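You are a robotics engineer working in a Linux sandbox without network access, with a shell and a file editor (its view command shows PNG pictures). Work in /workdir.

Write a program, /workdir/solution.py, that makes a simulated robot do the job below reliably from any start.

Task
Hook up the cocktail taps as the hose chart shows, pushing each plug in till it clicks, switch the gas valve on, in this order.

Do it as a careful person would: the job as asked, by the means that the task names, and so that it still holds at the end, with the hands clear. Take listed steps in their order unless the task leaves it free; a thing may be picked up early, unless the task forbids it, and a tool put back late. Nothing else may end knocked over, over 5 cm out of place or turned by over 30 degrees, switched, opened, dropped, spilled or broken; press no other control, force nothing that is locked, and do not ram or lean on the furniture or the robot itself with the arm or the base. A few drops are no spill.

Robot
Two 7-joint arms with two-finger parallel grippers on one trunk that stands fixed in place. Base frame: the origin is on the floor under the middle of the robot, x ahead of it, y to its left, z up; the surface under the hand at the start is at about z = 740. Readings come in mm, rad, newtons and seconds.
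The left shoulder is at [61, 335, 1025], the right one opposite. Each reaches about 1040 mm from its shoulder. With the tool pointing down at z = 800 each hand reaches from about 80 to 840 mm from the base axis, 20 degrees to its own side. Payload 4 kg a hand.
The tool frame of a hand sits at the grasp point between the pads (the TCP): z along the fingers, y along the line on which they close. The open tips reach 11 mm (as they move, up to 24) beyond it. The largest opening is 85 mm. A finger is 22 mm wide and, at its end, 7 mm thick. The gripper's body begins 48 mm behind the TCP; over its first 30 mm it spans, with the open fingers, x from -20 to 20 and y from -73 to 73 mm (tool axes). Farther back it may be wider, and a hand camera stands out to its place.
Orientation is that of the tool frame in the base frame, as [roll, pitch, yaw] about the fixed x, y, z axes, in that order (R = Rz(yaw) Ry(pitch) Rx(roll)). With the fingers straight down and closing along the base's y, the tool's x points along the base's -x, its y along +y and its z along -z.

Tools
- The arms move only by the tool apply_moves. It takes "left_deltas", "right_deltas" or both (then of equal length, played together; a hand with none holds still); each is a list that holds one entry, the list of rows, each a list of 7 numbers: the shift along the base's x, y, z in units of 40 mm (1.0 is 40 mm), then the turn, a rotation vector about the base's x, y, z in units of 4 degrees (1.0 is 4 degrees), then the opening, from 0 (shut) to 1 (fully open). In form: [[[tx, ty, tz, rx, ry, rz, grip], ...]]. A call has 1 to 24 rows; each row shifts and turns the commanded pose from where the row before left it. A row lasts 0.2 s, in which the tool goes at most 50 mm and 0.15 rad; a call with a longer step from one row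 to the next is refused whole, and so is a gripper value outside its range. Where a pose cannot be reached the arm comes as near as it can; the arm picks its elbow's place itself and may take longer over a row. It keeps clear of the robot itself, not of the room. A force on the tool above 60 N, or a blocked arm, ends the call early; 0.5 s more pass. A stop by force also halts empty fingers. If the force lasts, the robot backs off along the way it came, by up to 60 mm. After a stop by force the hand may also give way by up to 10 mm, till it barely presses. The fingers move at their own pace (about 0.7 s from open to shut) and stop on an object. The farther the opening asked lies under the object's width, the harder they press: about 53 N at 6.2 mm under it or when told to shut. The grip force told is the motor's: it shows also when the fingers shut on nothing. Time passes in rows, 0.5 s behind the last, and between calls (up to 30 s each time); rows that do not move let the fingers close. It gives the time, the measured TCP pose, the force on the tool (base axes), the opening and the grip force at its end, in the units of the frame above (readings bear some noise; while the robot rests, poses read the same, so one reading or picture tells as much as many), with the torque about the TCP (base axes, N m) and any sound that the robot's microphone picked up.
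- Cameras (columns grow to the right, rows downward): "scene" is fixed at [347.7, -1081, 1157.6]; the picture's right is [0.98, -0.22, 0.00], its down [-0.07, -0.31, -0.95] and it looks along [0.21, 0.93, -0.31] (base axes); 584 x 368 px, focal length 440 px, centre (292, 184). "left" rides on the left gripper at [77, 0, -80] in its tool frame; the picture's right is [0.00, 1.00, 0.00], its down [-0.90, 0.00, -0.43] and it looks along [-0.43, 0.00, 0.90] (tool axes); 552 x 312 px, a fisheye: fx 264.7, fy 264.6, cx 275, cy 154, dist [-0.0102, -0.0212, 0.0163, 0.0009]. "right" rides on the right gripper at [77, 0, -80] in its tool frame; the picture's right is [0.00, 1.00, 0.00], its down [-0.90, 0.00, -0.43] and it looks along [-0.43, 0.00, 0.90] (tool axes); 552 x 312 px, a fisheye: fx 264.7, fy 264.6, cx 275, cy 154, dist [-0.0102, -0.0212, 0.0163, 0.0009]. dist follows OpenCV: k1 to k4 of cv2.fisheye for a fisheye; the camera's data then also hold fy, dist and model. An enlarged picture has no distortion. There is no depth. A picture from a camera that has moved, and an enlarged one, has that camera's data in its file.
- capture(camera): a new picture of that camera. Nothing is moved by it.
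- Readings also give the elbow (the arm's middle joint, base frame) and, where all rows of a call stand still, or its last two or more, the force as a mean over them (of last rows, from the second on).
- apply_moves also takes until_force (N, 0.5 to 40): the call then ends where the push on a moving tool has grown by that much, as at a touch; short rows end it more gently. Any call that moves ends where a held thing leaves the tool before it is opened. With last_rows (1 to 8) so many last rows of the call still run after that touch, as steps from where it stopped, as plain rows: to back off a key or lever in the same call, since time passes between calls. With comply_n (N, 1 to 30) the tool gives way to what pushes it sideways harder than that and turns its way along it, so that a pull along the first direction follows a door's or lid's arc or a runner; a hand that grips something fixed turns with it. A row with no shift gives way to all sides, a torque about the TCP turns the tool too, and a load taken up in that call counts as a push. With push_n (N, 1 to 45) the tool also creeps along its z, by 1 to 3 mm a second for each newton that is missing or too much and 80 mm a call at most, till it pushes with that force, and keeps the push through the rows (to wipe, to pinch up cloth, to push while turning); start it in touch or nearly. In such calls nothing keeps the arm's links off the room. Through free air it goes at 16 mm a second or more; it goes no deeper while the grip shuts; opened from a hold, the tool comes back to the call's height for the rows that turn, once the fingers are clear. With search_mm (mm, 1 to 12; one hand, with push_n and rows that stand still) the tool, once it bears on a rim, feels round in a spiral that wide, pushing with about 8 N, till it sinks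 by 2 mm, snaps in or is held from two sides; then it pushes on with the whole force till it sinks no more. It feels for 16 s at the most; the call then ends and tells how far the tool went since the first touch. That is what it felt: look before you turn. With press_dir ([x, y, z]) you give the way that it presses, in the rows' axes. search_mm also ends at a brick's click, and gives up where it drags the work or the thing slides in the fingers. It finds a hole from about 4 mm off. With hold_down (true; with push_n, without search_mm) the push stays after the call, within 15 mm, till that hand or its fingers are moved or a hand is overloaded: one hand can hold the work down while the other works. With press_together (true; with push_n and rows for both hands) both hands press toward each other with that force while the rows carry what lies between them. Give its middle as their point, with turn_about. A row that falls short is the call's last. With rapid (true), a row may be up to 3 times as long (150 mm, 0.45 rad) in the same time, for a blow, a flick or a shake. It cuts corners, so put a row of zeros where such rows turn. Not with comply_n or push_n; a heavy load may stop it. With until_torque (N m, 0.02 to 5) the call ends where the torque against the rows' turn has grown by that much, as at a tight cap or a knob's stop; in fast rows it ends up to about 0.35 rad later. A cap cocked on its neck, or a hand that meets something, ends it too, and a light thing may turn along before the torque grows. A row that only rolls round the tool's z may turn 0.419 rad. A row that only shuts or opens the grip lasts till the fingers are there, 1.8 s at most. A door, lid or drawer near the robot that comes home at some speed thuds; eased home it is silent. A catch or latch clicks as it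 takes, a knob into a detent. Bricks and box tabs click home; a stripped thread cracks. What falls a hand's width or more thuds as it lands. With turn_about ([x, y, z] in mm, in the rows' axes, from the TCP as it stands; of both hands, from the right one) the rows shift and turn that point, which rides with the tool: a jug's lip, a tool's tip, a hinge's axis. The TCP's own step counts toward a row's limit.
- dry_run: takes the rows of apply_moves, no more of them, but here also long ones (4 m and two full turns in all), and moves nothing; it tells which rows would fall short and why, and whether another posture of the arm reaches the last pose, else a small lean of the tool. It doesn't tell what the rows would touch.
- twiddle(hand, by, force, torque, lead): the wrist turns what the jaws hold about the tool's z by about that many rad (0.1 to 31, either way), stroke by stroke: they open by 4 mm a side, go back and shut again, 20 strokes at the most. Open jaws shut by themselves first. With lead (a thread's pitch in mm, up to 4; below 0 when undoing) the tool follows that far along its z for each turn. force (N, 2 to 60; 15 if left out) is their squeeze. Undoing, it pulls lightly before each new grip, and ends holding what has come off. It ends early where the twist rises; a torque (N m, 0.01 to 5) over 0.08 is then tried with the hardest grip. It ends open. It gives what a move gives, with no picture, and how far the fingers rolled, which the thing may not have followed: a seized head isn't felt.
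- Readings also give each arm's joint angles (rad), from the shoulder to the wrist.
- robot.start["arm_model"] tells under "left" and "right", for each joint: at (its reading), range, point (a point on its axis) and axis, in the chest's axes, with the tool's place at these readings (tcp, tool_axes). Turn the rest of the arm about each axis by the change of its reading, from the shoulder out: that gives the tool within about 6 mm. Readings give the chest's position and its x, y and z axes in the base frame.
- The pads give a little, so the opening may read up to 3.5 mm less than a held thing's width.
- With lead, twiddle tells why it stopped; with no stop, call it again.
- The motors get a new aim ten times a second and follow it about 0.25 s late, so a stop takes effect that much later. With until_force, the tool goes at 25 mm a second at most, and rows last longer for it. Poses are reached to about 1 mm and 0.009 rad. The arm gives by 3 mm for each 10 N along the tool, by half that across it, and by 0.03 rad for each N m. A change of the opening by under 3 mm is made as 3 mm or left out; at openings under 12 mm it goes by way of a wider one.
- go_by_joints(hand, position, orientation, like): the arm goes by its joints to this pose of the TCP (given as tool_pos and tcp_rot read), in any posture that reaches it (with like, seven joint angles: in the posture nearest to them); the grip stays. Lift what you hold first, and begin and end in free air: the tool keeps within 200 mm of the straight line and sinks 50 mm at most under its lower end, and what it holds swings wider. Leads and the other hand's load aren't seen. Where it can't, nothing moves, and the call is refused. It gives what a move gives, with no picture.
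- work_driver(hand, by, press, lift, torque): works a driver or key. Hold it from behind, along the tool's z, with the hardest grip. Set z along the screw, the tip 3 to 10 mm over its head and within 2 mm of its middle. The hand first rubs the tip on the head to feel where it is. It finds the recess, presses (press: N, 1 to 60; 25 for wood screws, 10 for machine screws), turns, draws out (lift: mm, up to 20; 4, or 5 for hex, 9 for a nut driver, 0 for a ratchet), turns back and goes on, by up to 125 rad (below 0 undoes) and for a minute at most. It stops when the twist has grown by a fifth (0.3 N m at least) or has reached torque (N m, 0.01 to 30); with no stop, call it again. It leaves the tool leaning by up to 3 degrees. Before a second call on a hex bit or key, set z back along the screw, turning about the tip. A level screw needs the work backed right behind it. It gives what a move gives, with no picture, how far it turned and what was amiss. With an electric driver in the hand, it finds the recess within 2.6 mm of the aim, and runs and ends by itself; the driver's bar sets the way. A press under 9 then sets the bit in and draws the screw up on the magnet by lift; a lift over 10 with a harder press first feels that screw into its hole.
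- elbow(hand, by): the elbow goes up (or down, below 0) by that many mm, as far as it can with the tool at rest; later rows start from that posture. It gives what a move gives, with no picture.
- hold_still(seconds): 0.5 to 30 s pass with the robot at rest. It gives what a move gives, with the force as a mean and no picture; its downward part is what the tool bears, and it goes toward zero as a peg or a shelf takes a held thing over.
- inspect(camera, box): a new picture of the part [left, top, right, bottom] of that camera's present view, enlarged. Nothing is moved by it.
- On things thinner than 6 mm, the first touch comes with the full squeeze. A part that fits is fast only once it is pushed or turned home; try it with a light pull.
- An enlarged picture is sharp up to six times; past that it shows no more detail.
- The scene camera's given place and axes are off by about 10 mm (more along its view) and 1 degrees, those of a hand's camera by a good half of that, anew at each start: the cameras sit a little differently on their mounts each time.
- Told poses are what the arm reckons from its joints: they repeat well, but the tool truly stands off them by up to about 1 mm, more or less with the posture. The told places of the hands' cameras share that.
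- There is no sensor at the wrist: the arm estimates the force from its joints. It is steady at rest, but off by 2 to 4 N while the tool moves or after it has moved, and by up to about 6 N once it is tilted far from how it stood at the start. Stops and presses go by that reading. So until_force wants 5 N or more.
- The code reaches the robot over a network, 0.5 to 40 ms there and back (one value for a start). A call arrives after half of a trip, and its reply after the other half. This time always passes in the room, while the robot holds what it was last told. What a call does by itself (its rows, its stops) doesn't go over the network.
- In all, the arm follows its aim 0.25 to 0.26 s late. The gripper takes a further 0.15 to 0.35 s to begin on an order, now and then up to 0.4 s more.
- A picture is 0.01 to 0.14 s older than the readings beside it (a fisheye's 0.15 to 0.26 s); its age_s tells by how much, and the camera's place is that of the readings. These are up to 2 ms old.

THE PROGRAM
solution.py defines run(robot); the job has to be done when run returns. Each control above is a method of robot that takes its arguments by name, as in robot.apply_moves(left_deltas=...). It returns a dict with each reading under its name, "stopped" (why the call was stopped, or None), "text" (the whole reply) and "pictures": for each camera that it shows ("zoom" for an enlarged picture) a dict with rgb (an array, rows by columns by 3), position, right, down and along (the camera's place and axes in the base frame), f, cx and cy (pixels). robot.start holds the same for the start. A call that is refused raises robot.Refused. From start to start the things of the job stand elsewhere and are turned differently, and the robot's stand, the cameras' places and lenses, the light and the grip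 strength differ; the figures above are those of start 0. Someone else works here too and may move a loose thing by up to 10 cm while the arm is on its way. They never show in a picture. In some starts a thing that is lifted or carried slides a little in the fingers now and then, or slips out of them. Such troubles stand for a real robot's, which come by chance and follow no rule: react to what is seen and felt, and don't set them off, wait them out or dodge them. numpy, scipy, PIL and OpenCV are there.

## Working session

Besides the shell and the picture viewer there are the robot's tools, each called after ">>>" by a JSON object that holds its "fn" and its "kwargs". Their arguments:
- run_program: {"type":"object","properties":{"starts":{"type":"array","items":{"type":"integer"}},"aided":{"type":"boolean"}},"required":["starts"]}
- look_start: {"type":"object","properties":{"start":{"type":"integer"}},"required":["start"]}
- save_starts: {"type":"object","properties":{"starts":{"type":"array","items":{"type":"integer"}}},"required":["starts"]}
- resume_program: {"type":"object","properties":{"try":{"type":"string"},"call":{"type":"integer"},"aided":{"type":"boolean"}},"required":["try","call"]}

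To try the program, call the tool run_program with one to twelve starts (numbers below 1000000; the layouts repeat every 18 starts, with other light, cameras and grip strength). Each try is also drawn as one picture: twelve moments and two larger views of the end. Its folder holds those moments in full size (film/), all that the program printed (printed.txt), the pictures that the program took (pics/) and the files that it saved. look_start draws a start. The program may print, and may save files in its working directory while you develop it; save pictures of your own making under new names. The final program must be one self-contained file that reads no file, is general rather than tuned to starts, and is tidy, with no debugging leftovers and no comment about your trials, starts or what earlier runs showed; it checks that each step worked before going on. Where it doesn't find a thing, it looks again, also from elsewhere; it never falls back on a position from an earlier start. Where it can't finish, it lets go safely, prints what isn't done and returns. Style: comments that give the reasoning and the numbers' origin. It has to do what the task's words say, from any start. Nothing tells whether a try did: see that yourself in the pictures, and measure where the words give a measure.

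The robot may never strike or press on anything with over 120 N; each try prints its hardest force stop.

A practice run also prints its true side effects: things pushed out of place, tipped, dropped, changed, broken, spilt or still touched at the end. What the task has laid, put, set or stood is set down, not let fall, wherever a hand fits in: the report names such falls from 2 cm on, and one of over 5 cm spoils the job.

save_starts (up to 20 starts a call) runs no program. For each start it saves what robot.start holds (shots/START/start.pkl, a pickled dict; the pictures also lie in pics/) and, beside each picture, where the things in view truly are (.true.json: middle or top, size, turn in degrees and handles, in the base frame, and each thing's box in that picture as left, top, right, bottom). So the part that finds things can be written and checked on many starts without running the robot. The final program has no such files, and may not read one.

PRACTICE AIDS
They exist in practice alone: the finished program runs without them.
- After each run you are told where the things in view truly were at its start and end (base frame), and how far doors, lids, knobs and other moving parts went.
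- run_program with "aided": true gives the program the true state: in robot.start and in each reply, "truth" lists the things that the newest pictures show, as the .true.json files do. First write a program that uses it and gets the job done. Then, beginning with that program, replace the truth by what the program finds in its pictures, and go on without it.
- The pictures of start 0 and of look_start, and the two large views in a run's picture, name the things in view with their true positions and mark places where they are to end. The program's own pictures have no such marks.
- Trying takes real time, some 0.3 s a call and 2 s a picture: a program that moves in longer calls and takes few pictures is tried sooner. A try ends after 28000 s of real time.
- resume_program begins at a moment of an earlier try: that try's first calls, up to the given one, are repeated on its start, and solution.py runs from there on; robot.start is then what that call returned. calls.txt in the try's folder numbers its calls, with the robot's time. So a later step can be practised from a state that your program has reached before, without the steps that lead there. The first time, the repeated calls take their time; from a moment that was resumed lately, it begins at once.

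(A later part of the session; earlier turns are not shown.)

```bash
cd /workdir && cat src/g_rig.py src/h_bench.py
```

```text
# ---------------------------------------------------------------------------- the arms

HANDS = ("left", "right")
SIDE = {"left": 1, "right": -1}
OTHER = {"left": "right", "right": "left"}
FULL_GAP = 85.0
HAND_LENGTH = 309.0                      # from the wrist to the grasp point, by the arm model
REACH = (280.0, 705.0)                   # of the wrist from the shoulder, by the elbow's range
DOWN = np.diag([-1.0, 1.0, -1.0])        # fingers down, the camera on the robot's side


@dataclass
class Pose:
    """A tool pose. The camera looks toward `yaw`; `tilt` leans the hand back from there
    and `roll` leans it to the right, which is a turn about a held plug's own axis."""
    at: np.ndarray
    yaw: float = 0.0
    tilt: float = 0.0
    roll: float = 0.0

    @property
    def angles(self):
        return np.array([self.yaw, self.tilt, self.roll])

    @property
    def axes(self):
        turn = Rotation.from_euler("ZXY", [self.yaw, self.roll, -self.tilt], degrees=True)
        return turn.as_matrix() @ DOWN

    def shifted(self, by):
        return Pose(self.at + by, *self.angles)

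    def toward(self, goal, share):
        return Pose(self.at + share * (goal.at - self.at),
                    *(self.angles + share * (goal.angles - self.angles)))

    @classmethod
    def placing(cls, tool_point, at, yaw, tilt, roll=0.0):
        """The pose that brings a point given in the tool's frame to `at`."""
        pose = cls(np.asarray(at, float), yaw, tilt, roll)
        return pose.shifted(-pose.axes @ tool_point)


def leaning(lean, yaw):
    """The tilt and roll that lean a hand toward the robot when it is turned by `yaw`."""
    return lean * math.cos(math.radians(yaw)), -lean * math.sin(math.radians(yaw))


class Rig:
    """The robot's two arms and their cameras, moved by absolute poses."""

    def __init__(self, robot):
        self.robot = robot
        self.reading = robot.start
        self.opening = {hand: min(FULL_GAP, self.gap(hand)) for hand in HANDS}
        self.yaw = {hand: 0.0 for hand in HANDS}     # tells a yaw of 190 from one of -170
        self.clicks = 0                              # how often a latch has been heard
        self.mount, self.lens, self.shoulder = {}, {}, {}
        chest = np.array(self.reading["chest axes"]).T
        for hand in HANDS:
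            picture, axes = robot.start["pictures"][hand], self.axes(hand)
            camera_axes = np.array([picture[k] for k in ("right", "down", "along")]).T
            self.lens[hand] = picture
            self.shoulder[hand] = (self.reading["chest position"]
                                   + chest @ robot.start["arm_model"][hand]["point"][1])
            self.mount[hand] = (axes.T @ (picture["position"] - self.at(hand)),
                                Rotation.from_matrix(axes.T @ camera_axes).as_matrix())

    def at(self, hand):
        return np.array(self.reading[hand + "_tool_pos"], float)

    def axes(self, hand):
        return Rotation.from_euler("xyz", self.reading[hand + "_tcp_rot"]).as_matrix()

    def gap(self, hand):
        return self.reading[hand + "_finger_gap"]

    def force(self, hand):
        return np.array(self.reading[hand + "_ft_force"], float)

    def pose(self, hand):
        turn = Rotation.from_matrix(self.axes(hand) @ DOWN)
        yaw, roll, pitch = turn.as_euler("ZXY", degrees=True)
        return Pose(self.at(hand), self.yaw[hand] + wrap(yaw - self.yaw[hand]), -pitch, roll)

    # -- moving

    def rows(self, paths, step, rest):
        """Rows that take the hands through their poses in step with each other, by at
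        most `step` mm and 7.5 degrees a row, and then let them rest."""
        tracks = {hand: [self.pose(hand)] for hand in paths}
        for k in range(max(len(path) for path in paths.values())):
            legs = {hand: (tracks[hand][-1], path[min(k, len(path) - 1)])
                    for hand, path in paths.items()}
            count = max(math.ceil(max(distance(a.at, b.at) / step, distance(a.angles, b.angles) / 7.5))
                        for a, b in legs.values()) or 1
            for hand, (a, b) in legs.items():
                tracks[hand] += [a.toward(b, n / count) for n in range(1, count + 1)]
        rows = {hand: [] for hand in paths}
        for hand, track in tracks.items():
            at, track = track[0].at, track + track[-1:] * rest
            for before, after in zip(track, track[1:]):
                shift = self.within_reach(hand, after).at - at
                shift *= 49 / max(np.linalg.norm(shift), 49)     # the rest goes into later rows
                spin = Rotation.from_matrix(after.axes @ before.axes.T).as_rotvec(degrees=True)
                rows[hand].append([*(shift / 40), *(spin / 4)])
                at = at + shift
        return rows

    def play(self, rows, **options):
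        """Play rows for one hand or both. Gives why they were stopped, or None."""
        for first in range(0, max(len(r) for r in rows.values()), 24):
            deltas = {hand + "_deltas": [[[*map(float, row), self.opening[hand] / FULL_GAP]
                                          for row in r[first:first + 24]]]
                      for hand, r in rows.items()}
            self.reading = self.robot.apply_moves(**deltas, **options)
            self.clicks += "snap" in self.reading["text"]
            for hand in rows:
                self.yaw[hand] = self.pose(hand).yaw
            if self.reading["stopped"]:
                break
        return self.reading["stopped"]

    def move(self, paths, step=44.0, rest=0, **options):
        """Move each hand of `paths` along its poses, then stand still for `rest` rows.

        Tells whether they got there. A picture is up to 0.26 s old, so an exact one
        needs some rows of rest first.
        """
        stopped = self.play(self.rows(paths, step, rest), **options)
        return not stopped and all(self.arrived(hand, path[-1]) for hand, path in paths.items())

    def arrived(self, hand, pose):
        return (distance(self.at(hand), self.within_reach(hand, pose).at) < 10
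                and np.abs(self.pose(hand).angles - pose.angles).max() < 4)

    def shift(self, hand, by, **options):
        return self.move({hand: [self.pose(hand).shifted(by)]}, **options)

    def grip(self, hand, opening):
        self.opening[hand] = opening
        self.play({hand: [[0.0] * 6]})

    # -- reach and posture

    def arm(self, hand, pose):
        """The line from the shoulder to the wrist."""
        return pose.at - HAND_LENGTH * pose.axes[:, 2] - self.shoulder[hand]

    def stretch(self, hand, pose):
        return np.linalg.norm(self.arm(hand, pose))

    def reaches(self, hand, pose, margin=0.0):
        return REACH[0] + margin < self.stretch(hand, pose) < REACH[1] - margin

    def within_reach(self, hand, pose):
        """The pose, pushed away from the shoulder or drawn level toward it if need be."""
        arm = self.arm(hand, pose)
        if np.linalg.norm(arm) < REACH[0]:
            return pose.shifted(REACH[0] * unit(arm) - arm)
        level = arm * [1, 1, 0]
        excess = np.linalg.norm(level) - math.sqrt(max(REACH[1] ** 2 - arm[2] ** 2, 0))
        return pose.shifted(-excess * unit(level)) if excess > 0 else pose

    def well_poised(self, hand):
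        """Whether the arm is still in the working posture, away from its joints' ends."""
        joints = self.reading[hand + "_joint angles"]
        return joints[1] > 0 and -2.3 < joints[2] < 0.3 and joints[4] < 0 and joints[5] < 0

    def tool_for(self, hand, joints):
        """The tool's place and axes at these joint angles, by the robot's own arm model."""
        model = self.robot.start["arm_model"][hand]
        turn, shift = np.eye(3), np.zeros(3)
        for axis, point, change in zip(model["axis"], model["point"], joints - np.array(model["at"])):
            joint = Rotation.from_rotvec(unit(axis) * change).as_matrix()
            shift = shift + turn @ (point - joint @ point)
            turn = turn @ joint
        chest = np.array(self.reading["chest axes"]).T
        return (self.reading["chest position"] + chest @ (turn @ model["tcp"] + shift),
                chest @ turn @ np.array(model["tool_axes"]).T)

    def turn_wrist_over(self, hand):
        """Take up the working posture: elbow out and joint 6 bent the negative way.

        Joint 7 is then near the middle of its range with the camera facing the units,
        so that the hand can take plugs that point left or right and turn them the short
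        way, without a twist in the hose. The wrist goes over high up and out to the
        side, clear of the gas bottle and the taps. Both arms read the same angles.
        """
        now = np.array(self.reading[hand + "_joint angles"])
        work = np.array([-0.9, 0.35, -1.0, 1.6, -2.8, -1.35, -0.4])
        out = np.array([-0.6, 0.2, -0.4, 1.6, 0.1, 1.35, np.clip(now[6], -2.5, 2.5)])
        legs = [work] if now[5] < 0 and now[4] < 0 else [out, (out + work) / 2, work]
        for joints in legs:
            at, axes = self.tool_for(hand, joints)
            try:
                self.reading = self.robot.go_by_joints(
                    hand=hand, position=at.tolist(), like=joints.tolist(),
                    orientation=Rotation.from_matrix(axes).as_euler("xyz").tolist())
            except self.robot.Refused:
                continue                         # the next leg may still find a way
        self.yaw[hand] = 0.0
        return self.well_poised(hand)

    # -- looking

    def _view(self, hand, picture):
        return View(picture, self.at(hand), self.axes(hand), self.mount[hand], hand)

    def start_views(self):
        return [self._view(hand, self.lens[hand]) for hand in HANDS]

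    def capture(self, hand):
        return self._view(hand, self.robot.capture(camera=hand)["pictures"][hand])

    def zoom(self, hand, points):
        """An enlarged picture that takes in these places, as far as the camera sees them."""
        whole = self._view(hand, self.lens[hand])
        height, width = whole.rgb.shape[:2]
        uv = whole.pixel(np.reshape(points, (-1, 3)))
        low = np.clip(np.floor(uv.min(0)), [60, 0], [width - 100, height - 40])
        high = np.clip(np.ceil(uv.max(0)), low + 40, [width - 60, height])
        reply = self.robot.inspect(camera=hand, box=[int(v) for v in (*low, *high)])
        return self._view(hand, reply["pictures"]["zoom"])


# ---------------------------------------------------------------------------- what lies where

FINGER_TIP = 23.5                # the nearly shut fingers reach so far beyond the grasp point
PAD_HALF = 11.0
FINGER = 7.0                     # a finger's thickness at its end
# The hand's outline by depth along the tool's z: half its thickness, half its width when
# shut, and what the width gains of the opening. From the task's figures and from the
# other hand's pictures of it.
OUTLINE = np.array([(-130, 40, 45, 0), (-82, 38, 60, 0), (-65, 20, 63, 0.25), (-45, 20, 55, 0.35),
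                    (-22, 20, 34, 0.7), (-10, 13, 16, 1), (FINGER_TIP, PAD_HALF, FINGER, 1)])
CAMERA_CORNERS = np.array([(100, y, z) for y in (-25, 25) for z in (-62, -100)], float)
YAW_RANGE = {"left": -205.0, "right": -155.0}    # each wrist turns a full round from here
OPENING = 28.0                   # 6 mm of room on either side of a plug
HOLD_TILT = 8.0                  # leaning back so far keeps the knuckles off the fronts
HOLD_ALONG = -2.0                # the pads' middle, from the middle of the body
FIRM_ROLL = 10.0                 # rolled farther, the pads don't reach under a lying plug's axis


@dataclass
class Grip:
    """A way to take a plug, and where the plug then is in the tool's frame. Only a firm
    grip will do for pushing it in; the others serve to tow it to a better place."""
    hand: str
    plug: Plug
    pose: Pose
    opening: float = OPENING
    along: float = HOLD_ALONG
    firm: bool = True
    cost: float = 0.0

    def __post_init__(self):
        self.note(self.plug, self.pose.at, self.pose.axes)

    def note(self, plug, tcp, axes):
        self.middle, self.axis = (plug.at - tcp) @ axes, plug.axis @ axes

    def holding(self, at, yaw, roll=0.0):
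        """The pose that holds the plug level, with its middle at `at`."""
        tilt = math.degrees(math.atan2(self.axis[2], -self.axis[0]))
        return Pose.placing(self.middle, at, yaw, tilt, roll)


class Bench:
    """What is known of the plugs, and where the hands can go among them."""

    def __init__(self, rig, station):
        self.rig, self.station = rig, station
        self.loose = []              # the plugs on the table, as last seen
        self.seated = {}             # port: the colour of the plug in it
        self.tops = []               # the newest top views of the whole counter
        self.misses = []             # places where nothing came of trying for a plug
        self.too_far = set()         # (hand, port): the arm didn't get there after all

    def miss(self, plug, along=10.0):
        self.misses.append(plug.at + along * plug.axis)

    def missed(self, at, within=35.0):
        return sum(distance(at, miss) < within for miss in self.misses)

    def heads(self):
        """The hoses lie along the row; their left ends are called heads, the right ones tails."""
        return [plug for plug in self.loose if plug.axis @ self.station.left > 0]

    def likely_tail(self, head):
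        """The plug that lies most nearly a hose's length behind this one, or None."""
        tails = [plug for plug in self.loose if plug.colour == head.colour
                 and plug.axis @ head.axis < 0 < (head.at - plug.at) @ head.axis
                 and -45 < distance(plug.at, head.at) - HOSE_SPAN < 20]
        return min(tails, key=lambda plug: abs(distance(plug.at, head.at) - HOSE_SPAN), default=None)

    # -- room

    def room(self, pose, opening):
        """By how many mm the hand clears the fronts and the plugs that sit in them."""
        def halves(depths):
            return (np.interp(depths, OUTLINE[:, 0], OUTLINE[:, 1]),
                    np.interp(depths, OUTLINE[:, 0], OUTLINE[:, 2] + OUTLINE[:, 3] * opening / 2))

        station, depths = self.station, np.linspace(OUTLINE[0, 0], FINGER_TIP, 32)
        thick, wide = halves(depths)
        # Across the hand: the flat linkage, and farther back the round body.
        corners = ((np.minimum(thick, 20), wide), (thick, 0 * wide), (0.8 * thick, np.minimum(0.6 * thick, wide)))
        hull = np.vstack([np.c_[i * x, j * y, depths] for x, y in corners for i in (-1, 1) for j in (-1, 1)]
                         + [CAMERA_CORNERS])
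        hull = pose.at + hull @ pose.axes.T
        beside = np.abs(station.side(hull) + 2 * UNIT_PITCH) - 2 * UNIT_PITCH - FRONT[0] / 2
        least = np.max([station.out(hull), beside, hull[:, 2] - TABLE - FRONT[1]], 0).min()
        for port in self.seated:                 # the plug, and the hose as far as it stands out
            points = station.socket(port) - np.arange(0, 70, 10)[:, None] * station.inward
            x, y, z = ((points - pose.at) @ pose.axes).T
            thick, wide = halves(z)
            fingers = np.max([np.abs(x) - thick, np.abs(y) - wide, z - FINGER_TIP], 0)
            camera = np.max([-x, x - 100, np.abs(y) - 25, z + 62], 0)
            least = min(least, np.min([fingers, camera]) - PLUG_RADIUS)
        return least

    def taken(self, points, tops, plug):
        """Whether hoses, or plugs other than `plug`, lie at these places."""
        taken = np.any([top.taken(points) for top in tops], 0)
        for other in self.loose:
            if distance(other.at, plug.at) > 12:
                along, across = ((points - other.at) @ heading(other.yaw + a) for a in (0, 90))
                taken |= (np.abs(along) < 19) & (np.abs(across) < 11)
                taken |= (np.abs(along - 3) < 29) & (np.abs(across) < 5)
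        return taken

    # -- grips

    def facing(self, hand, yaw):
        return (yaw - YAW_RANGE[hand]) % 360 + YAW_RANGE[hand]

    def grip_pose(self, hand, at, yaw, roll, opening):
        """The pose with the fingers astride `at` and their lowest corner on the table."""
        pose = Pose(at, self.facing(hand, yaw), HOLD_TILT * (abs(roll) <= FIRM_ROLL), roll)
        half = (opening + 2 * PLUG_RADIUS) / 4 + FINGER                  # half way shut
        lowest = at[2] + pose.axes[2, 2] * FINGER_TIP - np.abs(pose.axes[2, :2]) @ [PAD_HALF, half]
        return pose.shifted(pose.axes[:, 2] * (TABLE - 0.3 - lowest) / pose.axes[2, 2])

    def pushers(self, port):
        """The hands that can push a plug into this socket, and the roll that each needs.

        Rolling about the plug's axis brings the wrist nearer to the shoulder.
        """
        home, rolls = self.station.socket(port) - BODY_HALF * self.station.inward, {}
        for hand, roll in itertools.product(HANDS, range(0, 46, 3)):
            pose = Pose.placing([0, 0, 17], home, self.station.yaw, HOLD_TILT, -SIDE[hand] * roll)
            if (hand not in rolls and (hand, port) not in self.too_far
                    and self.rig.reaches(hand, pose.shifted(10 * self.station.inward), 10)
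                    and self.room(pose, OPENING) > 0):
                rolls[hand] = pose.roll
        return rolls

    def can_take(self, hands, at, yaw):
        """Whether one of the hands could take a plug there firmly and with ease, hoses aside."""
        for hand, roll in itertools.product(hands, (0, -FIRM_ROLL, FIRM_ROLL)):
            pose = self.grip_pose(hand, at, yaw, roll, OPENING)
            if self.rig.reaches(hand, pose, 20) and self.room(pose, OPENING) > 15:
                return True
        return False

    def best_grip(self, plug, hands, takers, tops):
        """The most promising grip by one of `hands`, or None. A firm one by one of the
        `takers` costs under 20 where nothing is in the way; the others cost more."""
        grips = []
        # Along the plug, opening, radius there, cost. The last two: nipple and ferrule.
        for along, opening, radius, cost in ((HOLD_ALONG, OPENING, 8, 0), (HOLD_ALONG, 23, 8, 3),
                                             (-6, 23, 8, 6), (2, 23, 8, 8),
                                             (30, 18, 3.5, 28), (-30, 20, 4.5, 32)):
            at = plug.at + along * heading(plug.yaw)
            across = np.linspace(radius + 3.5, opening / 2 + FINGER, 4)
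            swept = [at + a * heading(plug.yaw) + b * heading(plug.yaw + 90)
                     for a in np.linspace(-PAD_HALF, PAD_HALF, 6) for b in (*across, *-across)]
            cost += 200 * self.taken(np.array(swept), tops, plug).mean() + 15 * self.missed(at, 3)
            on_body = abs(along) < BODY_HALF
            for hand, roll in itertools.product(hands, (0, -5, 5, -10, 10, -16, 16)):
                pose = self.grip_pose(hand, at, plug.yaw, roll, opening)
                room = self.room(pose, opening)
                if room > 0 and self.rig.reaches(hand, pose, 3):
                    firm = on_body and abs(roll) <= FIRM_ROLL and hand in takers
                    extra = 20 * (on_body and not firm) + abs(roll) / 3 + 2 * max(4 - room, 0)
                    extra += self.rig.stretch(hand, pose) / 300
                    grips.append(Grip(hand, plug, pose, opening, along, firm, cost + extra))
        return min(grips, key=lambda grip: grip.cost, default=None)

    def grip_in_socket(self, hand, plug, roll):
        """The grip on a plug that hangs in its socket."""
        at = plug.at + HOLD_ALONG * plug.axis
        return Grip(hand, plug, Pose.placing([0, 0, 17], at, self.station.yaw, HOLD_TILT, roll))

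    def rake_pose(self, hand, plug):
        """Shut fingers between the fronts and the plug's hose, or None.

        With their thin way across the hose and leaning out by 33 degrees they take the
        least room there: their outer corner can then stand 16 mm from the fronts.
        """
        behinds = np.roll([45, 80, 115], -self.missed(plug.at))
        for behind, way in itertools.product(behinds, (SIDE[hand], -SIDE[hand])):
            hose = plug.at - behind * plug.axis
            corner = self.station.place(max(self.station.out(hose) - 18, 16), self.station.side(hose), 1)
            pose = Pose.placing([0, way * FINGER, FINGER_TIP], corner, self.station.yaw + 90 * way, 0, -33 * way)
            if self.room(pose, 0) > 0 and self.rig.reaches(hand, pose):
                return pose
        return None

    def free_spot(self, plug, yaw, carrier, takers, tops, fits):
        """The nearest clear place that `fits`, where the carrier can set the plug down
        and one of the takers can take it; or None."""
        spots = np.array([self.station.place(out, side, PLUG_RADIUS) for out in range(90, 291, 10)
                          for side in np.arange(COUNTER_ENDS[1] + 60, COUNTER_ENDS[0] - 50, 15)])
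        spots = spots[fits(spots) & (distance(spots, plug.at) > 35)]
        if not len(spots):
            return None
        patch = grid([0, 0, 0], heading(yaw), heading(yaw + 90), 32, 32, 4.0).reshape(-1, 3)
        crowd = self.taken(spots[:, None] + patch, tops, plug).mean(1)
        # Going backward would push the plug into a loop of its own hose.
        backward = np.maximum((plug.at - spots) @ heading(plug.yaw), 0)
        cost = distance(spots, plug.at) + 2 * backward + 2500 * crowd + 40 * (crowd > 0)
        return next((spot for spot in spots[np.argsort(cost)]
                     if self.can_take([carrier], spot, yaw) and self.can_take(takers, spot, yaw)), None)
```

```bash
cd /workdir && sed -n 1,340p src/i_job.py
```

```text
# ---------------------------------------------------------------------------- the job

CRUISE = 165.0                   # at this height the fingers clear the units and the valve
LOOKOUT = (223.0, 370.0)         # out and up: from here a camera sees the counter's whole depth
LOOKOUT_SIDES = {"left": -80.0, "right": -620.0}
APART = 420.0                    # between the hands, so that neither wrist is in the way
DRAW_HEIGHT = 100.0              # a hose is drawn with its head over the other plugs
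DRAWN_SPAN = 548.0               # its tail then lies so far behind, measured along the table
AT_EASE = 400.0                  # a hose with one end in rests with the other so far to the side
DOORSTEP = 62.0                  # plugs come down so far out, inside the finished hoses' loops
VALVE_OPENING = 42.0             # the fingers then bear 7 mm inside the handle's ends
SURE, DOUBTFUL = 0.7, 0.45       # scores: a plug for sure; worth an enlarged picture


class Job:
    def __init__(self, robot):
        self.rig = Rig(robot)
        self.station = self.bench = self.links = None
        self.held = {}               # hand: its grip
        self.left_at = None          # where a plug last left the fingers
        self.strangers = []          # the other hoses' plugs, as they lay when this one was begun
        self.valve_open = False

    # -- getting about

    def rise(self, hand):
        pose = self.rig.pose(hand)
        short = TABLE + CRUISE - pose.at[2]
        return [pose.shifted(short * UP)] if short > 25 else []

    def travel(self, goals, rest=3):
        """Take empty hands to these poses, over everything. Tells whether they got there."""
        for again in (False, True):
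            for hand in goals:
                if again or not self.rig.well_poised(hand):
                    self.poise(hand)
            if self.rig.move({hand: self.rise(hand) + [goal] for hand, goal in goals.items()}, rest=rest):
                return True
        return False

    def poise(self, hand):
        """Go back to the working posture, from well above and before the equipment."""
        station, pose = self.station, self.rig.pose(hand)
        clear = station.place(max(station.out(pose.at), 180), station.side(pose.at),
                              max(pose.at[2] - TABLE, 300))
        self.rig.move({hand: self.rise(hand) + [Pose(clear, *pose.angles)]})
        self.rig.turn_wrist_over(hand)

    def lookout(self, side):
        return Pose(self.station.place(LOOKOUT[0], side, LOOKOUT[1]), self.station.yaw)

    def make_way(self, hand, at):
        """Send the other hand aside, if it is empty, as this one is to go to `at`."""
        other = OTHER[hand]
        now, way = self.rig.at(other), SIDE[other]
        limit = way * self.station.side(at) + APART
        if other not in self.held and (way * self.station.side(now) < limit - 20 or now[2] < TABLE + 300):
            self.travel({other: self.lookout(way * max(limit, way * LOOKOUT_SIDES[other]))}, rest=0)

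    # -- getting to know the place

    def find_units(self):
        """Place the row roughly, looking round from above if the first pictures don't show it."""
        rig = self.rig
        self.station = find_station(rig.start_views())
        for hand in ("right", "left"):
            if not (rig.turn_wrist_over(hand) or rig.turn_wrist_over(hand)):
                raise Failure(f"the {hand} arm can't take up its working posture")
        for yaw in (0, -25, 25):
            if self.station is None:
                rig.move({hand: [Pose(np.array([330, 230 * SIDE[hand], TABLE + 400]), yaw, 15)]
                          for hand in HANDS}, rest=3)
                self.station = find_station([rig.capture(hand) for hand in HANDS])
        if self.station is None:
            raise Failure("the row of units isn't seen")

    def read_links(self):
        """Read the chart behind the row, from a second and third place if need be."""
        rig, station = self.rig, self.station
        for out, side, height, tilt in ((135, -310, 520, 52), (170, -400, 480, 55), (100, -250, 560, 45),
                                        (200, -340, 540, 48)):
            at = station.place(out, side, height)
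            hand = "left" if at[1] > 0 else "right"
            self.make_way(hand, at)
            self.travel({hand: Pose(at, station.yaw, tilt)}, rest=1)
            places = chart_blocks(rig.capture(hand), station)
            if places is not None:
                self.links = read_chart(rig.zoom(hand, places[::20, ::20]), station)
            self.poise(hand)
            if self.links:
                return
        raise Failure("the hose chart can't be read")

    def calibrate(self):
        """Look at the sockets from several sides: turning about them tells an offset
        of a camera on its hand from an offset of the whole row."""
        rig, told, views = self.rig, dict(self.rig.mount), []
        for extra in (0, 25):
            for sides, yaw, distance, height in (((0, -425), 0, 120, 200), ((-85, -595), 40, 110, 190),
                                                 ((-85, -595), -40, 110, 190), ((-255, -680), 0, 80, 180)):
                facing = self.station.yaw + yaw
                aims = {hand: self.station.place(0, side + extra, height + extra)
                        for hand, side in zip(HANDS, sides)}
                self.travel({hand: Pose(aim - distance * heading(facing), facing, 15)
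                             for hand, aim in aims.items()})
                for hand, aim in aims.items():
                    around = grid([*aim[:2], TABLE + SOCKET_HEIGHT], self.station.left, UP, 150, 50, 50)
                    views.append((hand, rig.zoom(hand, around)))
            station, mounts, counts = calibrate(views, self.station, told)
            if min(counts.values()) >= 9:
                self.station, rig.mount = station, mounts
                return
        raise Failure("too few sockets are seen")

    # -- finding plugs

    def look_down(self, hand, middle, half_length, half_depth):
        station = self.station
        middle = np.array([middle[0], middle[1], TABLE])
        corners = [middle + i * (half_length + 25) * station.left + j * half_depth * station.inward
                   for i in (-1, 1) for j in (-1, 1)]
        return TopView(self.rig.zoom(hand, corners), middle, half_length, half_depth, station)

    def seek(self, colour, tops, behind, most):
        """The plugs of this colour in the top views, of which there are `most` at the most.
        Doubtful finds get an enlarged look."""
        sources = {plug: top.view.hand for top in tops for plug in top.plugs(colour, 10, behind)}
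        found = []
        for plug in distinct(sources)[:most + 4]:
            if DOUBTFUL < plug.score < SURE and len(found) <= most:
                view = self.rig.zoom(sources[plug], grid(plug.at, [1, 0, 0], [0, 1, 0], 50, 50, 50))
                plug = fit_lying(view, plug)
            elif plug.score < SURE:
                continue
            if plug.score > DOUBTFUL + 0.1:
                found.append(plug)
        return found

    def survey(self, shift, behind):
        """Look over the whole counter with both hands; `shift` changes the point of view."""
        bench = self.bench
        self.travel({hand: self.lookout(LOOKOUT_SIDES[hand] + shift) for hand in HANDS})
        bench.tops = [self.look_down(hand, self.station.place(180, LOOKOUT_SIDES[hand] + half, 0), 190, 180)
                      for hand in HANDS for half in (160, -170)]
        wanting = [colour for *ports, colour in self.links for port in ports if port not in bench.seated]
        bench.loose = [plug for colour in sorted(set(wanting))
                       for plug in self.seek(colour, bench.tops, behind, wanting.count(colour))]

    def look_closely(self, hand, plug):
        """Hover over a plug and place it exactly. Gives the top view, or None if it has gone."""
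        over = plug.at + 32 * heading(plug.yaw)      # the plug is then 12 degrees off the vertical
        pose = Pose(np.array([over[0], over[1], TABLE + CRUISE]), self.bench.facing(hand, plug.yaw))
        self.make_way(hand, pose.at)
        if not self.travel({hand: pose}):
            return None
        top = self.look_down(hand, plug.at, 55, 55)
        finds = top.plugs(plug.colour, 3, plug.at - HOSE_SPAN * plug.axis) + [fit_lying(top.view, plug)]
        near = [seen for seen in finds if distance(seen.at, plug.at) < 30 and seen.score > DOUBTFUL + 0.05]
        if not near:
            return None
        seen = max(near, key=lambda seen: seen.score - distance(seen.at, plug.at) / 100)
        plug.at, plug.axis, plug.score = seen.at, seen.axis, seen.score
        return top

    # -- taking plugs and setting them down

    def holds(self, grip):
        """By the opening: a body is 16 mm thick, a nipple or ferrule 7 to 9, and the pads give."""
        low, high = (13.0, 17.5) if abs(grip.along) < BODY_HALF else (3.0, 11.0)
        return self.held.get(grip.hand) is grip and low < self.rig.gap(grip.hand) < high

    def held_plug(self, grip):
        """The plug where the grip has it, by the arm's readings."""
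        axes = self.rig.axes(grip.hand)
        return Plug(grip.plug.colour, self.rig.at(grip.hand) + axes @ grip.middle, axes @ grip.axis)

    def descend(self, hand, pose):
        """Go down along the fingers, the last part by feel. Gives how far short they stay."""
        rig, back = self.rig, -pose.axes[:, 2]
        if (rig.move({hand: [pose.shifted(120 * back), pose.shifted(55 * back)]}, step=30)
                and rig.move({hand: [pose.shifted(10 * back)]}, step=5, until_force=10)):
            rig.move({hand: [pose]}, step=2.5, until_force=10)
        return distance(rig.at(hand), pose.at)

    def close_on(self, grip):
        """Go down to the grip and shut. Tells whether the plug is held; if not, the hand is up again."""
        rig, hand = self.rig, grip.hand
        rig.opening[hand] = grip.opening
        short = self.descend(hand, grip.pose)
        if short < 9:                                # else the fingers stand on something, above the plug
            rig.grip(hand, 0)
            self.held[hand] = grip
        if not self.holds(grip):
            self.let_go(hand, grip.opening + 3)
            return False
        grip.firm &= short < 3
        grip.note(grip.plug, rig.at(hand), rig.axes(hand))
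        grip.middle[1] = 0                           # shutting has centred it
        return True

    def let_go(self, hand, opening=OPENING):
        if hand in self.held:
            self.left_at = self.held_plug(self.held.pop(hand)).at
        self.rig.grip(hand, opening)
        self.rig.shift(hand, -110 * self.rig.axes(hand)[:, 2], step=25)

    def rake(self, hand, plug):
        """Pull a plug that lies too near the fronts for any grip away from them by its hose."""
        rig, pose = self.rig, self.bench.rake_pose(hand, plug)
        if pose:
            rig.opening[hand] = 0.0
            self.travel({hand: pose.shifted(-170 * pose.axes[:, 2])})
            if self.descend(hand, pose) < 14:
                rig.shift(hand, -75 * self.station.inward, step=5, until_force=20)
            rig.shift(hand, -110 * pose.axes[:, 2], step=25)
            rig.opening[hand] = OPENING

    def take(self, plug, takers, tops):
        """One try at gripping the plug, firmly with one of the takers if that can be done.
        Gives the grip, or None if the plug has to be looked for anew."""
        bench, free = self.bench, [hand for hand in HANDS if hand not in self.held]
        grip = bench.best_grip(plug, free, takers, tops)
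        hand = grip.hand if grip else min(free, key=lambda hand: distance(plug.at, self.rig.shoulder[hand]))
        self.rig.opening[hand] = OPENING
        top = self.look_closely(hand, plug)
        grip = top and bench.best_grip(plug, [hand], takers, [top])
        if grip and self.close_on(grip):
            return grip
        if top and not grip and self.station.out(plug.at) < 80:
            self.rake(hand, plug)
        bench.miss(plug, grip.along if grip else 10)
        return None

    def put_down(self, grip, takers=(), tops=(), fits=None, yaw=None):
        """Set the held plug down: on a clear spot that `fits`, if one is found, else where it is."""
        rig, hand, plug = self.rig, grip.hand, grip.plug
        if fits and self.holds(grip):
            held, start = self.held_plug(grip), rig.pose(hand)
            yaw = start.yaw if yaw is None else self.bench.facing(hand, yaw)
            plug.at, plug.axis = held.at + (TABLE + PLUG_RADIUS - held.at[2]) * UP, heading(held.yaw)
            spot = self.bench.free_spot(plug, yaw, hand, takers, tops, fits)
            if spot is not None:
                self.make_way(hand, spot)
                # On a long way the fingers must clear other plugs, on a short one only hoses.
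                height = max(held.at[2] - spot[2], min(20 + distance(spot, plug.at) / 8, 50))
                over = Pose.placing(grip.middle, spot + height * UP, yaw, grip.pose.tilt,
                                    np.clip(grip.pose.roll, -16, 16))
                lifted = start.shifted((spot[2] + height - held.at[2]) * UP)
                rig.move({hand: [lifted, over]}, step=15, until_force=15)
        if self.holds(grip):
            rig.shift(hand, (TABLE + PLUG_RADIUS + 1 - self.held_plug(grip).at[2]) * UP, step=8, until_force=8)
        plug.axis = heading(self.held_plug(grip).yaw)
        self.let_go(hand, grip.opening)
        plug.at = np.array([*self.left_at[:2], TABLE + PLUG_RADIUS])

    def fetch(self, plug, takers, tops, fits):
        """Get a firm grip on the plug with one of the takers, towing it to a better place
        that `fits` if need be. Gives the grip, or None if it has to be looked for anew."""
        for _ in range(3):
            grip = self.take(plug, takers, tops)
            if grip is None or grip.firm:
                return grip
            self.put_down(grip, takers, tops, fits)
        return None

    # -- finding a hose's other end

    def draw(self, lead, out, side):
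        """Draw the hose to the left by its head. This goes by feel, as the tail may catch
        in a finished hose; it is then given slack and pulled a little harder."""
        rig, station = self.rig, self.station
        goal = lead.holding(station.place(out, side, DRAW_HEIGHT), station.yaw + 90)
        for force in (10, 14, 18):
            lifted = rig.pose("left").shifted((goal.at - rig.at("left")) * UP)
            if rig.move({"left": [lifted, goal]}, step=20, until_force=force) or not self.holds(lead):
                return
            rig.shift("left", -40 * station.left, step=20)

    def watch_tail(self, lead):
        """The plug that has followed the held head, or None; and the top view."""
        station, bench, head = self.station, self.bench, self.held_plug(lead)
        side = station.side(head.at) - DRAWN_SPAN
        self.travel({"right": self.lookout(side)})
        top = self.look_down("right", station.place(180, side + 30, 0), 150, 180)
        tails = [plug for plug in self.seek(head.colour, [top], head.at, 2)
                 if plug.axis @ head.axis < 0 and -90 < distance(plug.at, head.at) - HOSE_SPAN < 30]

        def doubt(plug):
            lay_there = any(distance(plug.at, other.at) < 15 for other in self.strangers)
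            return (abs(distance(plug.at, head.at) - HOSE_SPAN) - 200 * plug.score
                    + 40 * (lay_there + bench.missed(plug.at)))

        return min(tails, key=doubt, default=None), top

    def one_hose(self, lead, grip):
        """Whether the two held plugs are ends of one hose: it then comes taut as the hands part."""
        rig = self.rig
        rig.shift("right", 5 * UP, rest=2)
        line = self.held_plug(lead).at - self.held_plug(grip).at
        before, way = rig.force("right"), unit(line)
        rig.shift("left", (HOSE_SPAN + 45) * way - line, step=3, rest=2, until_force=8)
        taut = rig.reading["stopped"] or (rig.force("right") - before) @ way > 3
        span = distance(self.held_plug(lead).at, self.held_plug(grip).at)
        rig.shift("left", (HOSE_SPAN - 25 - span) * way, step=20)
        return bool(taut) and span > HOSE_SPAN - 25 and self.holds(lead) and self.holds(grip)

    def take_tail(self, lead, link):
        """Draw the hose by its head till the tail lies where the right hand can take it.
        Gives that grip, or None.

        The tail must first pass every finished hose's end that isn't between this one's
        sockets; else the one would be wound round the other when it is brought back.
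        """
        station, bench, head = self.station, self.bench, self.held_plug(lead)
        limit = max((PORT_SIDES[port] for port in bench.seated if not link[0] < port < link[1]),
                    default=COUNTER_ENDS[1])
        lane = max(limit + 55, COUNTER_ENDS[0] + 15 - DRAWN_SPAN)
        # A drawn tail loses its offset from the head's line by 1/e in each length of the hose.
        # It is steered clear of the fronts, and into the middle of any loop over the lane.
        was = station.out((bench.likely_tail(head) or head).at)
        looped = any(PORT_SIDES[port] > lane for port in bench.seated)
        kept = math.exp(-max(lane + DRAWN_SPAN - station.side(head.at), 50) / HOSE_SPAN)
        out = np.clip((np.clip(was, 125, 150 if looped else 280) - kept * was) / (1 - kept), 110, 290)
        for further, aside in ((0, 0), (25, 0), (45, 50), (60, -50)):
            self.draw(lead, out + aside, lane + further + DRAWN_SPAN)
            head = self.held_plug(lead)
            if not self.holds(lead):
                break
            tail, top = self.watch_tail(lead)
            if tail is None or station.side(tail.at) < limit + 25:
                continue
            grip = self.fetch(tail, ["right"], [top], lambda spots: (
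                (station.side(spots) > limit + 45) & (distance(spots, head.at) < HOSE_SPAN - 5)))
            if grip and self.one_hose(lead, grip):
                return grip
            if grip:
                self.put_down(grip)
                bench.miss(tail)
        return None
```

```bash
cd /workdir && sed -n 340,660p src/i_job.py
```

```text
    # -- pushing plugs in

    def bring(self, grip, port, roll, height):
        """Swing the held plug round to before its socket, at this height over the table.
        If the left hand holds the hose's head, it goes along so that the hose stays slack."""
        rig, station, hand = self.rig, self.station, grip.hand
        held, start, goal = self.held_plug(grip), rig.pose(hand), PORT_SIDES[port]
        side, out = station.side(held.at), station.out(held.at)
        paths = {hand: [
            start.shifted((TABLE + height - held.at[2]) * UP),
            grip.holding(station.place(max((out + DOORSTEP) / 2, 100), (side + goal) / 2, height),
                         (start.yaw + station.yaw) / 2, roll / 2),
            *(grip.holding(station.place(DOORSTEP, goal, up), station.yaw, roll)
              for up in (height, SOCKET_HEIGHT))]}
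        if hand == "right" and "left" in self.held:
            lead = self.held["left"]
            sides = (side + HOSE_SPAN - 50, (side + goal) / 2 + AT_EASE + 60, goal + AT_EASE)
            outs = (station.out(self.held_plug(lead).at), 200, 200)
            paths["left"] = [lead.holding(station.place(out, side, max(height, 120)), station.yaw + 90)
                             for out, side in zip(outs, sides)]
        self.make_way(hand, station.place(0, -SIDE[hand] * max(-SIDE[hand] * side, -SIDE[hand] * goal), 0))
        rig.move(paths, step=22)
        if len(paths) > 1 and not self.holds(self.held["left"]):
            self.let_go("left")                      # the head has slipped out; the tail goes on alone
            return self.holds(grip) and self.bring(grip, port, roll, height)
        return rig.arrived(hand, paths[hand][-1]) and self.holds(grip)

    def sight_held(self, grip, socket):
        """Measure whether the plug has slid in the fingers; gives where the socket is seen."""
        guess = self.held_plug(grip)
        view = self.rig.zoom(grip.hand, grid(guess.at + 8 * guess.axis, guess.axis, self.station.left, 40, 20, 20))
        starts = [Plug(guess.colour, guess.at + along * guess.axis, unit(guess.axis + up * UP))
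                  for along, up in ((0, 0), (-5, 0), (5, 0), (0, 0.2), (0, -0.2))]
        plug = max((fit_plug(view, start, (5, 1.5, 1, 2, 3)) for start in starts),
                   key=lambda fit: fit.score - distance(fit.at, guess.at) / 200
                   - distance(fit.axis, guess.axis) / 4)
        if plug.score > DOUBTFUL + 0.05:
            grip.note(plug, view.tcp, view.tool_axes)
        seen = find_socket(view, self.station, socket, 4)
        return socket if seen is None else seen

    def push_home(self, hand):
        """From 2 mm before the socket, push ever harder till the latch clicks; tells whether
        it has. If the tip stays on the rim, the hand first feels round for the hole."""
        rig, inward = self.rig, self.station.inward
        start, clicks = rig.at(hand), rig.clicks
        for force in (12, 25, 40):
            rig.shift(hand, 45 * inward, step=3, until_force=force)
            if rig.clicks == clicks and (rig.at(hand) - start) @ inward < 5:
                rig.play({hand: [[0.0] * 6] * 4}, push_n=15, search_mm=5, press_dir=inward.tolist())
            if rig.clicks > clicks or (rig.at(hand) - start) @ inward < 5:
                break
        return rig.clicks > clicks

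    def insert(self, grip, port, roll):
        """Push the held plug into the socket before it and let go. Tells whether it clicked."""
        rig, station, hand = self.rig, self.station, grip.hand

        def aimed(socket, gap):
            return grip.holding(socket - (gap + TIP) * station.inward, station.yaw, roll)

        for _ in range(3):
            if not (rig.move({hand: [aimed(station.socket(port), 14)]}, step=15, rest=3) and self.holds(grip)):
                break
            seen = self.sight_held(grip, station.socket(port))
            if self.bench.room(aimed(seen, BODY_HALF - TIP), 2 * PLUG_RADIUS) < -3:
                break                                # it has slid so that the hand would strike
            rig.move({hand: [aimed(seen, 2)]}, step=6, until_force=10)
            if self.push_home(hand):
                self.let_go(hand)
                self.bench.seated[port] = grip.plug.colour
                return True
            rig.shift(hand, -25 * station.inward, step=5)
        return False

    # -- one hose

    def choose(self, colour):
        """The head to begin with, or None. The outermost hose goes first, as a finished
        hose's loop could push it off the counter."""
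        bench = self.bench

        def cost(head):
            tail, grip = bench.likely_tail(head), bench.best_grip(head, HANDS, ["left"], bench.tops)
            out = (self.station.out(head.at) + self.station.out((tail or head).at)) / 2
            return ((grip.cost if grip else 60) - out + 60 * (tail is None) + 40 * bench.missed(head.at)
                    + 1000 * max(SURE - head.score, 0))

        return min((head for head in bench.heads() if head.colour == colour), key=cost, default=None)

    def clear_way(self, chosen, port):
        """Tow one other head to the left, if the coming loop would lie over it or leave no
        room to get it away from the fronts. Tells whether anything was touched."""
        station, bench = self.station, self.bench
        for head in bench.heads():
            margin = 70 if station.out(head.at) > 60 else 250
            if (head is not chosen and station.side(head.at) < min(PORT_SIDES[port] + margin, 70)
                    and head.score > SURE - 0.08 and bench.missed(head.at) < 3):
                grip = self.take(head, ["left"], bench.tops)
                if grip and grip.hand == "left":
                    self.put_down(grip, ["left"], bench.tops, lambda spots: station.side(spots) > 80,
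                                  station.yaw + 90)
                elif grip:
                    self.put_down(grip, ["left"], bench.tops, station.on_counter)
                return True
        return False

    def lay(self, link):
        """Begin a hose: take both its ends, push the tail in and then the head."""
        station, bench, (head_port, tail_port, colour) = self.station, self.bench, link
        head = self.choose(colour)
        if head is None or self.clear_way(head, head_port):
            return
        self.strangers = [plug for plug in bench.loose if plug is not head]
        lead = self.fetch(head, ["left"], bench.tops, station.on_counter)
        if lead is None:
            return
        for _ in range(3):
            grip = self.take_tail(lead, link) if self.holds(lead) else None
            if grip is None:
                break
            # High over the finished hoses; but low where the hose passes under them.
            far = abs(station.side(grip.plug.at) - PORT_SIDES[tail_port]) > 90
            roll = bench.pushers(tail_port).get("right", 0)
            if self.bring(grip, tail_port, roll, 150 if far else 65) and self.insert(grip, tail_port, roll):
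                if "left" in self.held:
                    self.close_loop(lead, head_port, tail_port)
                return
            if self.holds(grip):
                self.rig.move({"right": [grip.holding(
                    station.place(130, station.side(self.held_plug(grip).at), 80), station.yaw - 70)]}, step=15)
            self.put_down(grip)
        if "left" in self.held:
            self.put_down(lead, ["left"], bench.tops, station.on_counter)
            bench.miss(head)

    def close_loop(self, grip, port, partner):
        """Push in the held plug of a hose that sits in `partner` already. If that fails or
        this hand can't reach the socket, it is set down where the stiff hose is at ease."""
        station, bench, hand = self.station, self.bench, grip.hand
        roll, anchor = bench.pushers(port).get(hand), station.socket(partner)
        # The nearer the two sockets, the farther out the loop stands: it is then swung
        # higher, so that it comes down on the loose hoses and doesn't sweep them away.
        height = 235 - 0.4 * abs(PORT_SIDES[port] - PORT_SIDES[partner])
        if roll is not None and self.holds(grip):
            there = self.bring(grip, port, roll, height)
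            if there and self.insert(grip, port, roll):
                return
            if not there and self.holds(grip) and len(bench.pushers(port)) > 1:
                bench.too_far.add((hand, port))
            if self.holds(grip):
                self.rig.shift(hand, (TABLE + height - self.held_plug(grip).at[2]) * UP, step=15)
        way = math.copysign(1, partner - port)
        self.put_down(grip, bench.pushers(port), bench.tops, lambda spots: (
            np.abs(distance(spots, anchor) - AT_EASE - 30) < 35) & (way * (spots - anchor) @ station.left > 0),
            station.yaw + 80 * way)

    def finish(self, port, partner, colour, patient):
        """Fetch the loose end of the hose that sits in `partner`, and push it in.

        That end lies near where it left the fingers, and not where another hose's plug
        lay before. While `patient`, it rather looks again than take any other.
        """
        bench, anchor = self.bench, self.station.socket(partner)

        def doubt(plug):
            lay_there = any(distance(plug.at, other.at) < 20 for other in self.strangers)
            return (min(distance(plug.at, self.left_at), 300) + 400 * lay_there
                    + 60 * bench.missed(plug.at) + 1000 * max(SURE - plug.score, 0))

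        plug = min((plug for plug in bench.loose if plug.colour == colour
                    and distance(plug.at, anchor) < HOSE_SPAN + 20), key=doubt, default=None)
        if plug and (doubt(plug) < 200 or not patient):
            grip = self.fetch(plug, bench.pushers(port), bench.tops,
                              lambda spots: distance(spots, anchor) < AT_EASE + 70)
            if grip:
                self.close_loop(grip, port, partner)

    def hook_up(self, link):
        """Work on one line of the chart till both its plugs are in, looking afresh after each setback."""
        *ports, colour = link
        for attempt in range(15):
            done = [port for port in ports if port in self.bench.seated]
            if len(done) == 2:
                return
            shift = (0, 0, 70, -70)[attempt % 4]
            if done:
                self.survey(shift, self.station.socket(done[0]))
                self.finish(sum(ports) - done[0], done[0], colour, patient=attempt % 4 != 3)
            else:
                self.survey(shift, self.station.place(180, np.mean(PORT_SIDES), 0))
                self.lay(link)
        if not all(port in self.bench.seated for port in ports):
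            raise Failure(f"the hose from {PORTS[ports[0]]} to {PORTS[ports[1]]} can't be hooked up")

    # -- checking

    def look_at_port(self, port):
        """The plug that is seen in a socket, home or not, or None; and whether the hole is seen."""
        rig, station = self.rig, self.station
        socket = station.socket(port)
        over = Pose(station.place(35, PORT_SIDES[port], CRUISE), station.yaw, HOLD_TILT)
        hand = min(HANDS, key=lambda hand: rig.stretch(hand, over))
        self.make_way(hand, over.at)
        self.travel({hand: over})
        view = rig.zoom(hand, grid(socket - 25 * station.inward, station.left, station.inward, 40, 40, 40))
        return (seated_plug(view, station, port, self.bench.seated[port]),
                find_socket(view, station, socket, 3) is not None)

    def check(self):
        """Look that every plug is still home, and press home those that have come out a
        little. Tells whether nothing was amiss."""
        station, bench, sound = self.station, self.bench, True
        for port in range(len(PORTS)):
            plug, hole = self.look_at_port(port)
            if (station.out(plug.at) < BODY_HALF + 4) if plug else not hole:
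                continue
            sound, colour = False, bench.seated.pop(port)
            if plug:
                hand, roll = min(bench.pushers(port).items(), key=lambda item: abs(item[1]))
                grip = bench.grip_in_socket(hand, plug, roll)
                self.make_way(hand, plug.at)
                self.travel({hand: grip.pose.shifted(-120 * grip.pose.axes[:, 2])})
                if not self.close_on(grip):
                    bench.seated[port] = colour      # it is looked at again in the next round
                elif not self.insert(grip, port, roll):
                    self.close_loop(grip, port, next(i + j - port for i, j, _ in self.links if port in (i, j)))
        return sound

    # -- the valve

    def look_at_valve(self):
        """The handle's middle and its turn from OFF, seen from over it."""
        rig, station = self.rig, self.station
        pivot = station.place(*HANDLE_PLACE)
        self.make_way("left", pivot)
        rig.opening["left"] = 60.0
        for back, up in ((20, 95), (45, 110), (10, 80)):
            self.travel({"left": Pose(pivot - back * station.inward + up * UP, station.yaw, HOLD_TILT)})
            view = rig.zoom("left", grid(pivot, station.left, station.inward, 55, 55, 55))
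            handle = find_handle(view, station)
            if handle:
                return handle
        raise Failure("the valve's handle isn't seen")

    def turn_valve(self, middle, turned, torque):
        """Turn the handle to ON with a finger behind each of its arms.

        It isn't gripped, so the hand can keep leaning toward the robot, which it needs
        for reach. The last degrees go slowly, till the stop is felt.
        """
        rig, station = self.rig, self.station
        # The fingers' inner corners touch the handle when they lag it by this angle.
        lag = math.degrees(math.atan2(PAD_HALF, VALVE_OPENING / 2)
                           + math.asin(HANDLE_HALF[1] / math.hypot(PAD_HALF, VALVE_OPENING / 2)))

        def at(turn):
            yaw = turn - lag
            return Pose.placing([0, 0, 11], middle, station.yaw + yaw, *leaning(HOLD_TILT, yaw))

        start = at(turned - 25)
        rig.opening["left"] = VALVE_OPENING
        if (rig.move({"left": [start.shifted(70 * UP), start.shifted(30 * UP)]}, step=20)
                and rig.move({"left": [start]}, step=5, until_force=10)):
            slow = max(turned - 10, 75)
            if rig.move({"left": [at(turn) for turn in np.arange(turned - 20, slow, 5)]}, until_torque=3):
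                rig.move({"left": [at(turn) for turn in np.arange(slow, 102, 1.2)]}, until_torque=torque)
            reached = rig.pose("left").yaw - station.yaw + lag
            rig.move({"left": [at(reached - 15)]})
        rig.move({"left": [rig.pose("left").shifted(70 * UP)]}, step=20)

    def open_valve(self):
        torques = [0.8, 1.5, 2.2]
        middle, turned = self.look_at_valve()
        while turned < 85:
            if not torques:
                raise Failure("the gas valve doesn't turn all the way")
            self.turn_valve(middle, turned, torques.pop(0))
            middle, turned = self.look_at_valve()
        self.valve_open = True

    # -- the whole job

    def do(self):
        self.find_units()
        self.read_links()
        self.calibrate()
        self.bench = Bench(self.rig, self.station)
        for _ in range(3):
            # From right to left: the heads, by which the hoses are drawn, stay uncovered.
            for link in sorted(self.links, key=lambda link: -link[1]):
                self.hook_up(link)
            if self.check():
                self.open_valve()
                return
        raise Failure("the plugs don't stay in")

    def leave(self):
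        """Set down whatever is still held, and take both hands up and away."""
        for grip in list(self.held.values()):
            self.put_down(grip, HANDS, self.bench.tops, self.station.on_counter)
        if self.station:
            self.travel({hand: self.lookout(LOOKOUT_SIDES[hand]) for hand in HANDS}, rest=0)

    def undone(self):
        seated = self.bench.seated if self.bench else {}
        return ([f"plug into {name}" for port, name in enumerate(PORTS) if port not in seated]
                + ["gas valve on"] * (not self.valve_open))


def run(robot):
    job = Job(robot)
    for step in (job.do, job.leave):
        try:
            step()
        except (Failure, robot.Refused) as trouble:
            print("Stopped:", trouble)
    print("Not done: " + ", ".join(job.undone()) if job.undone() else "All hoses are in and the gas is on.")
```

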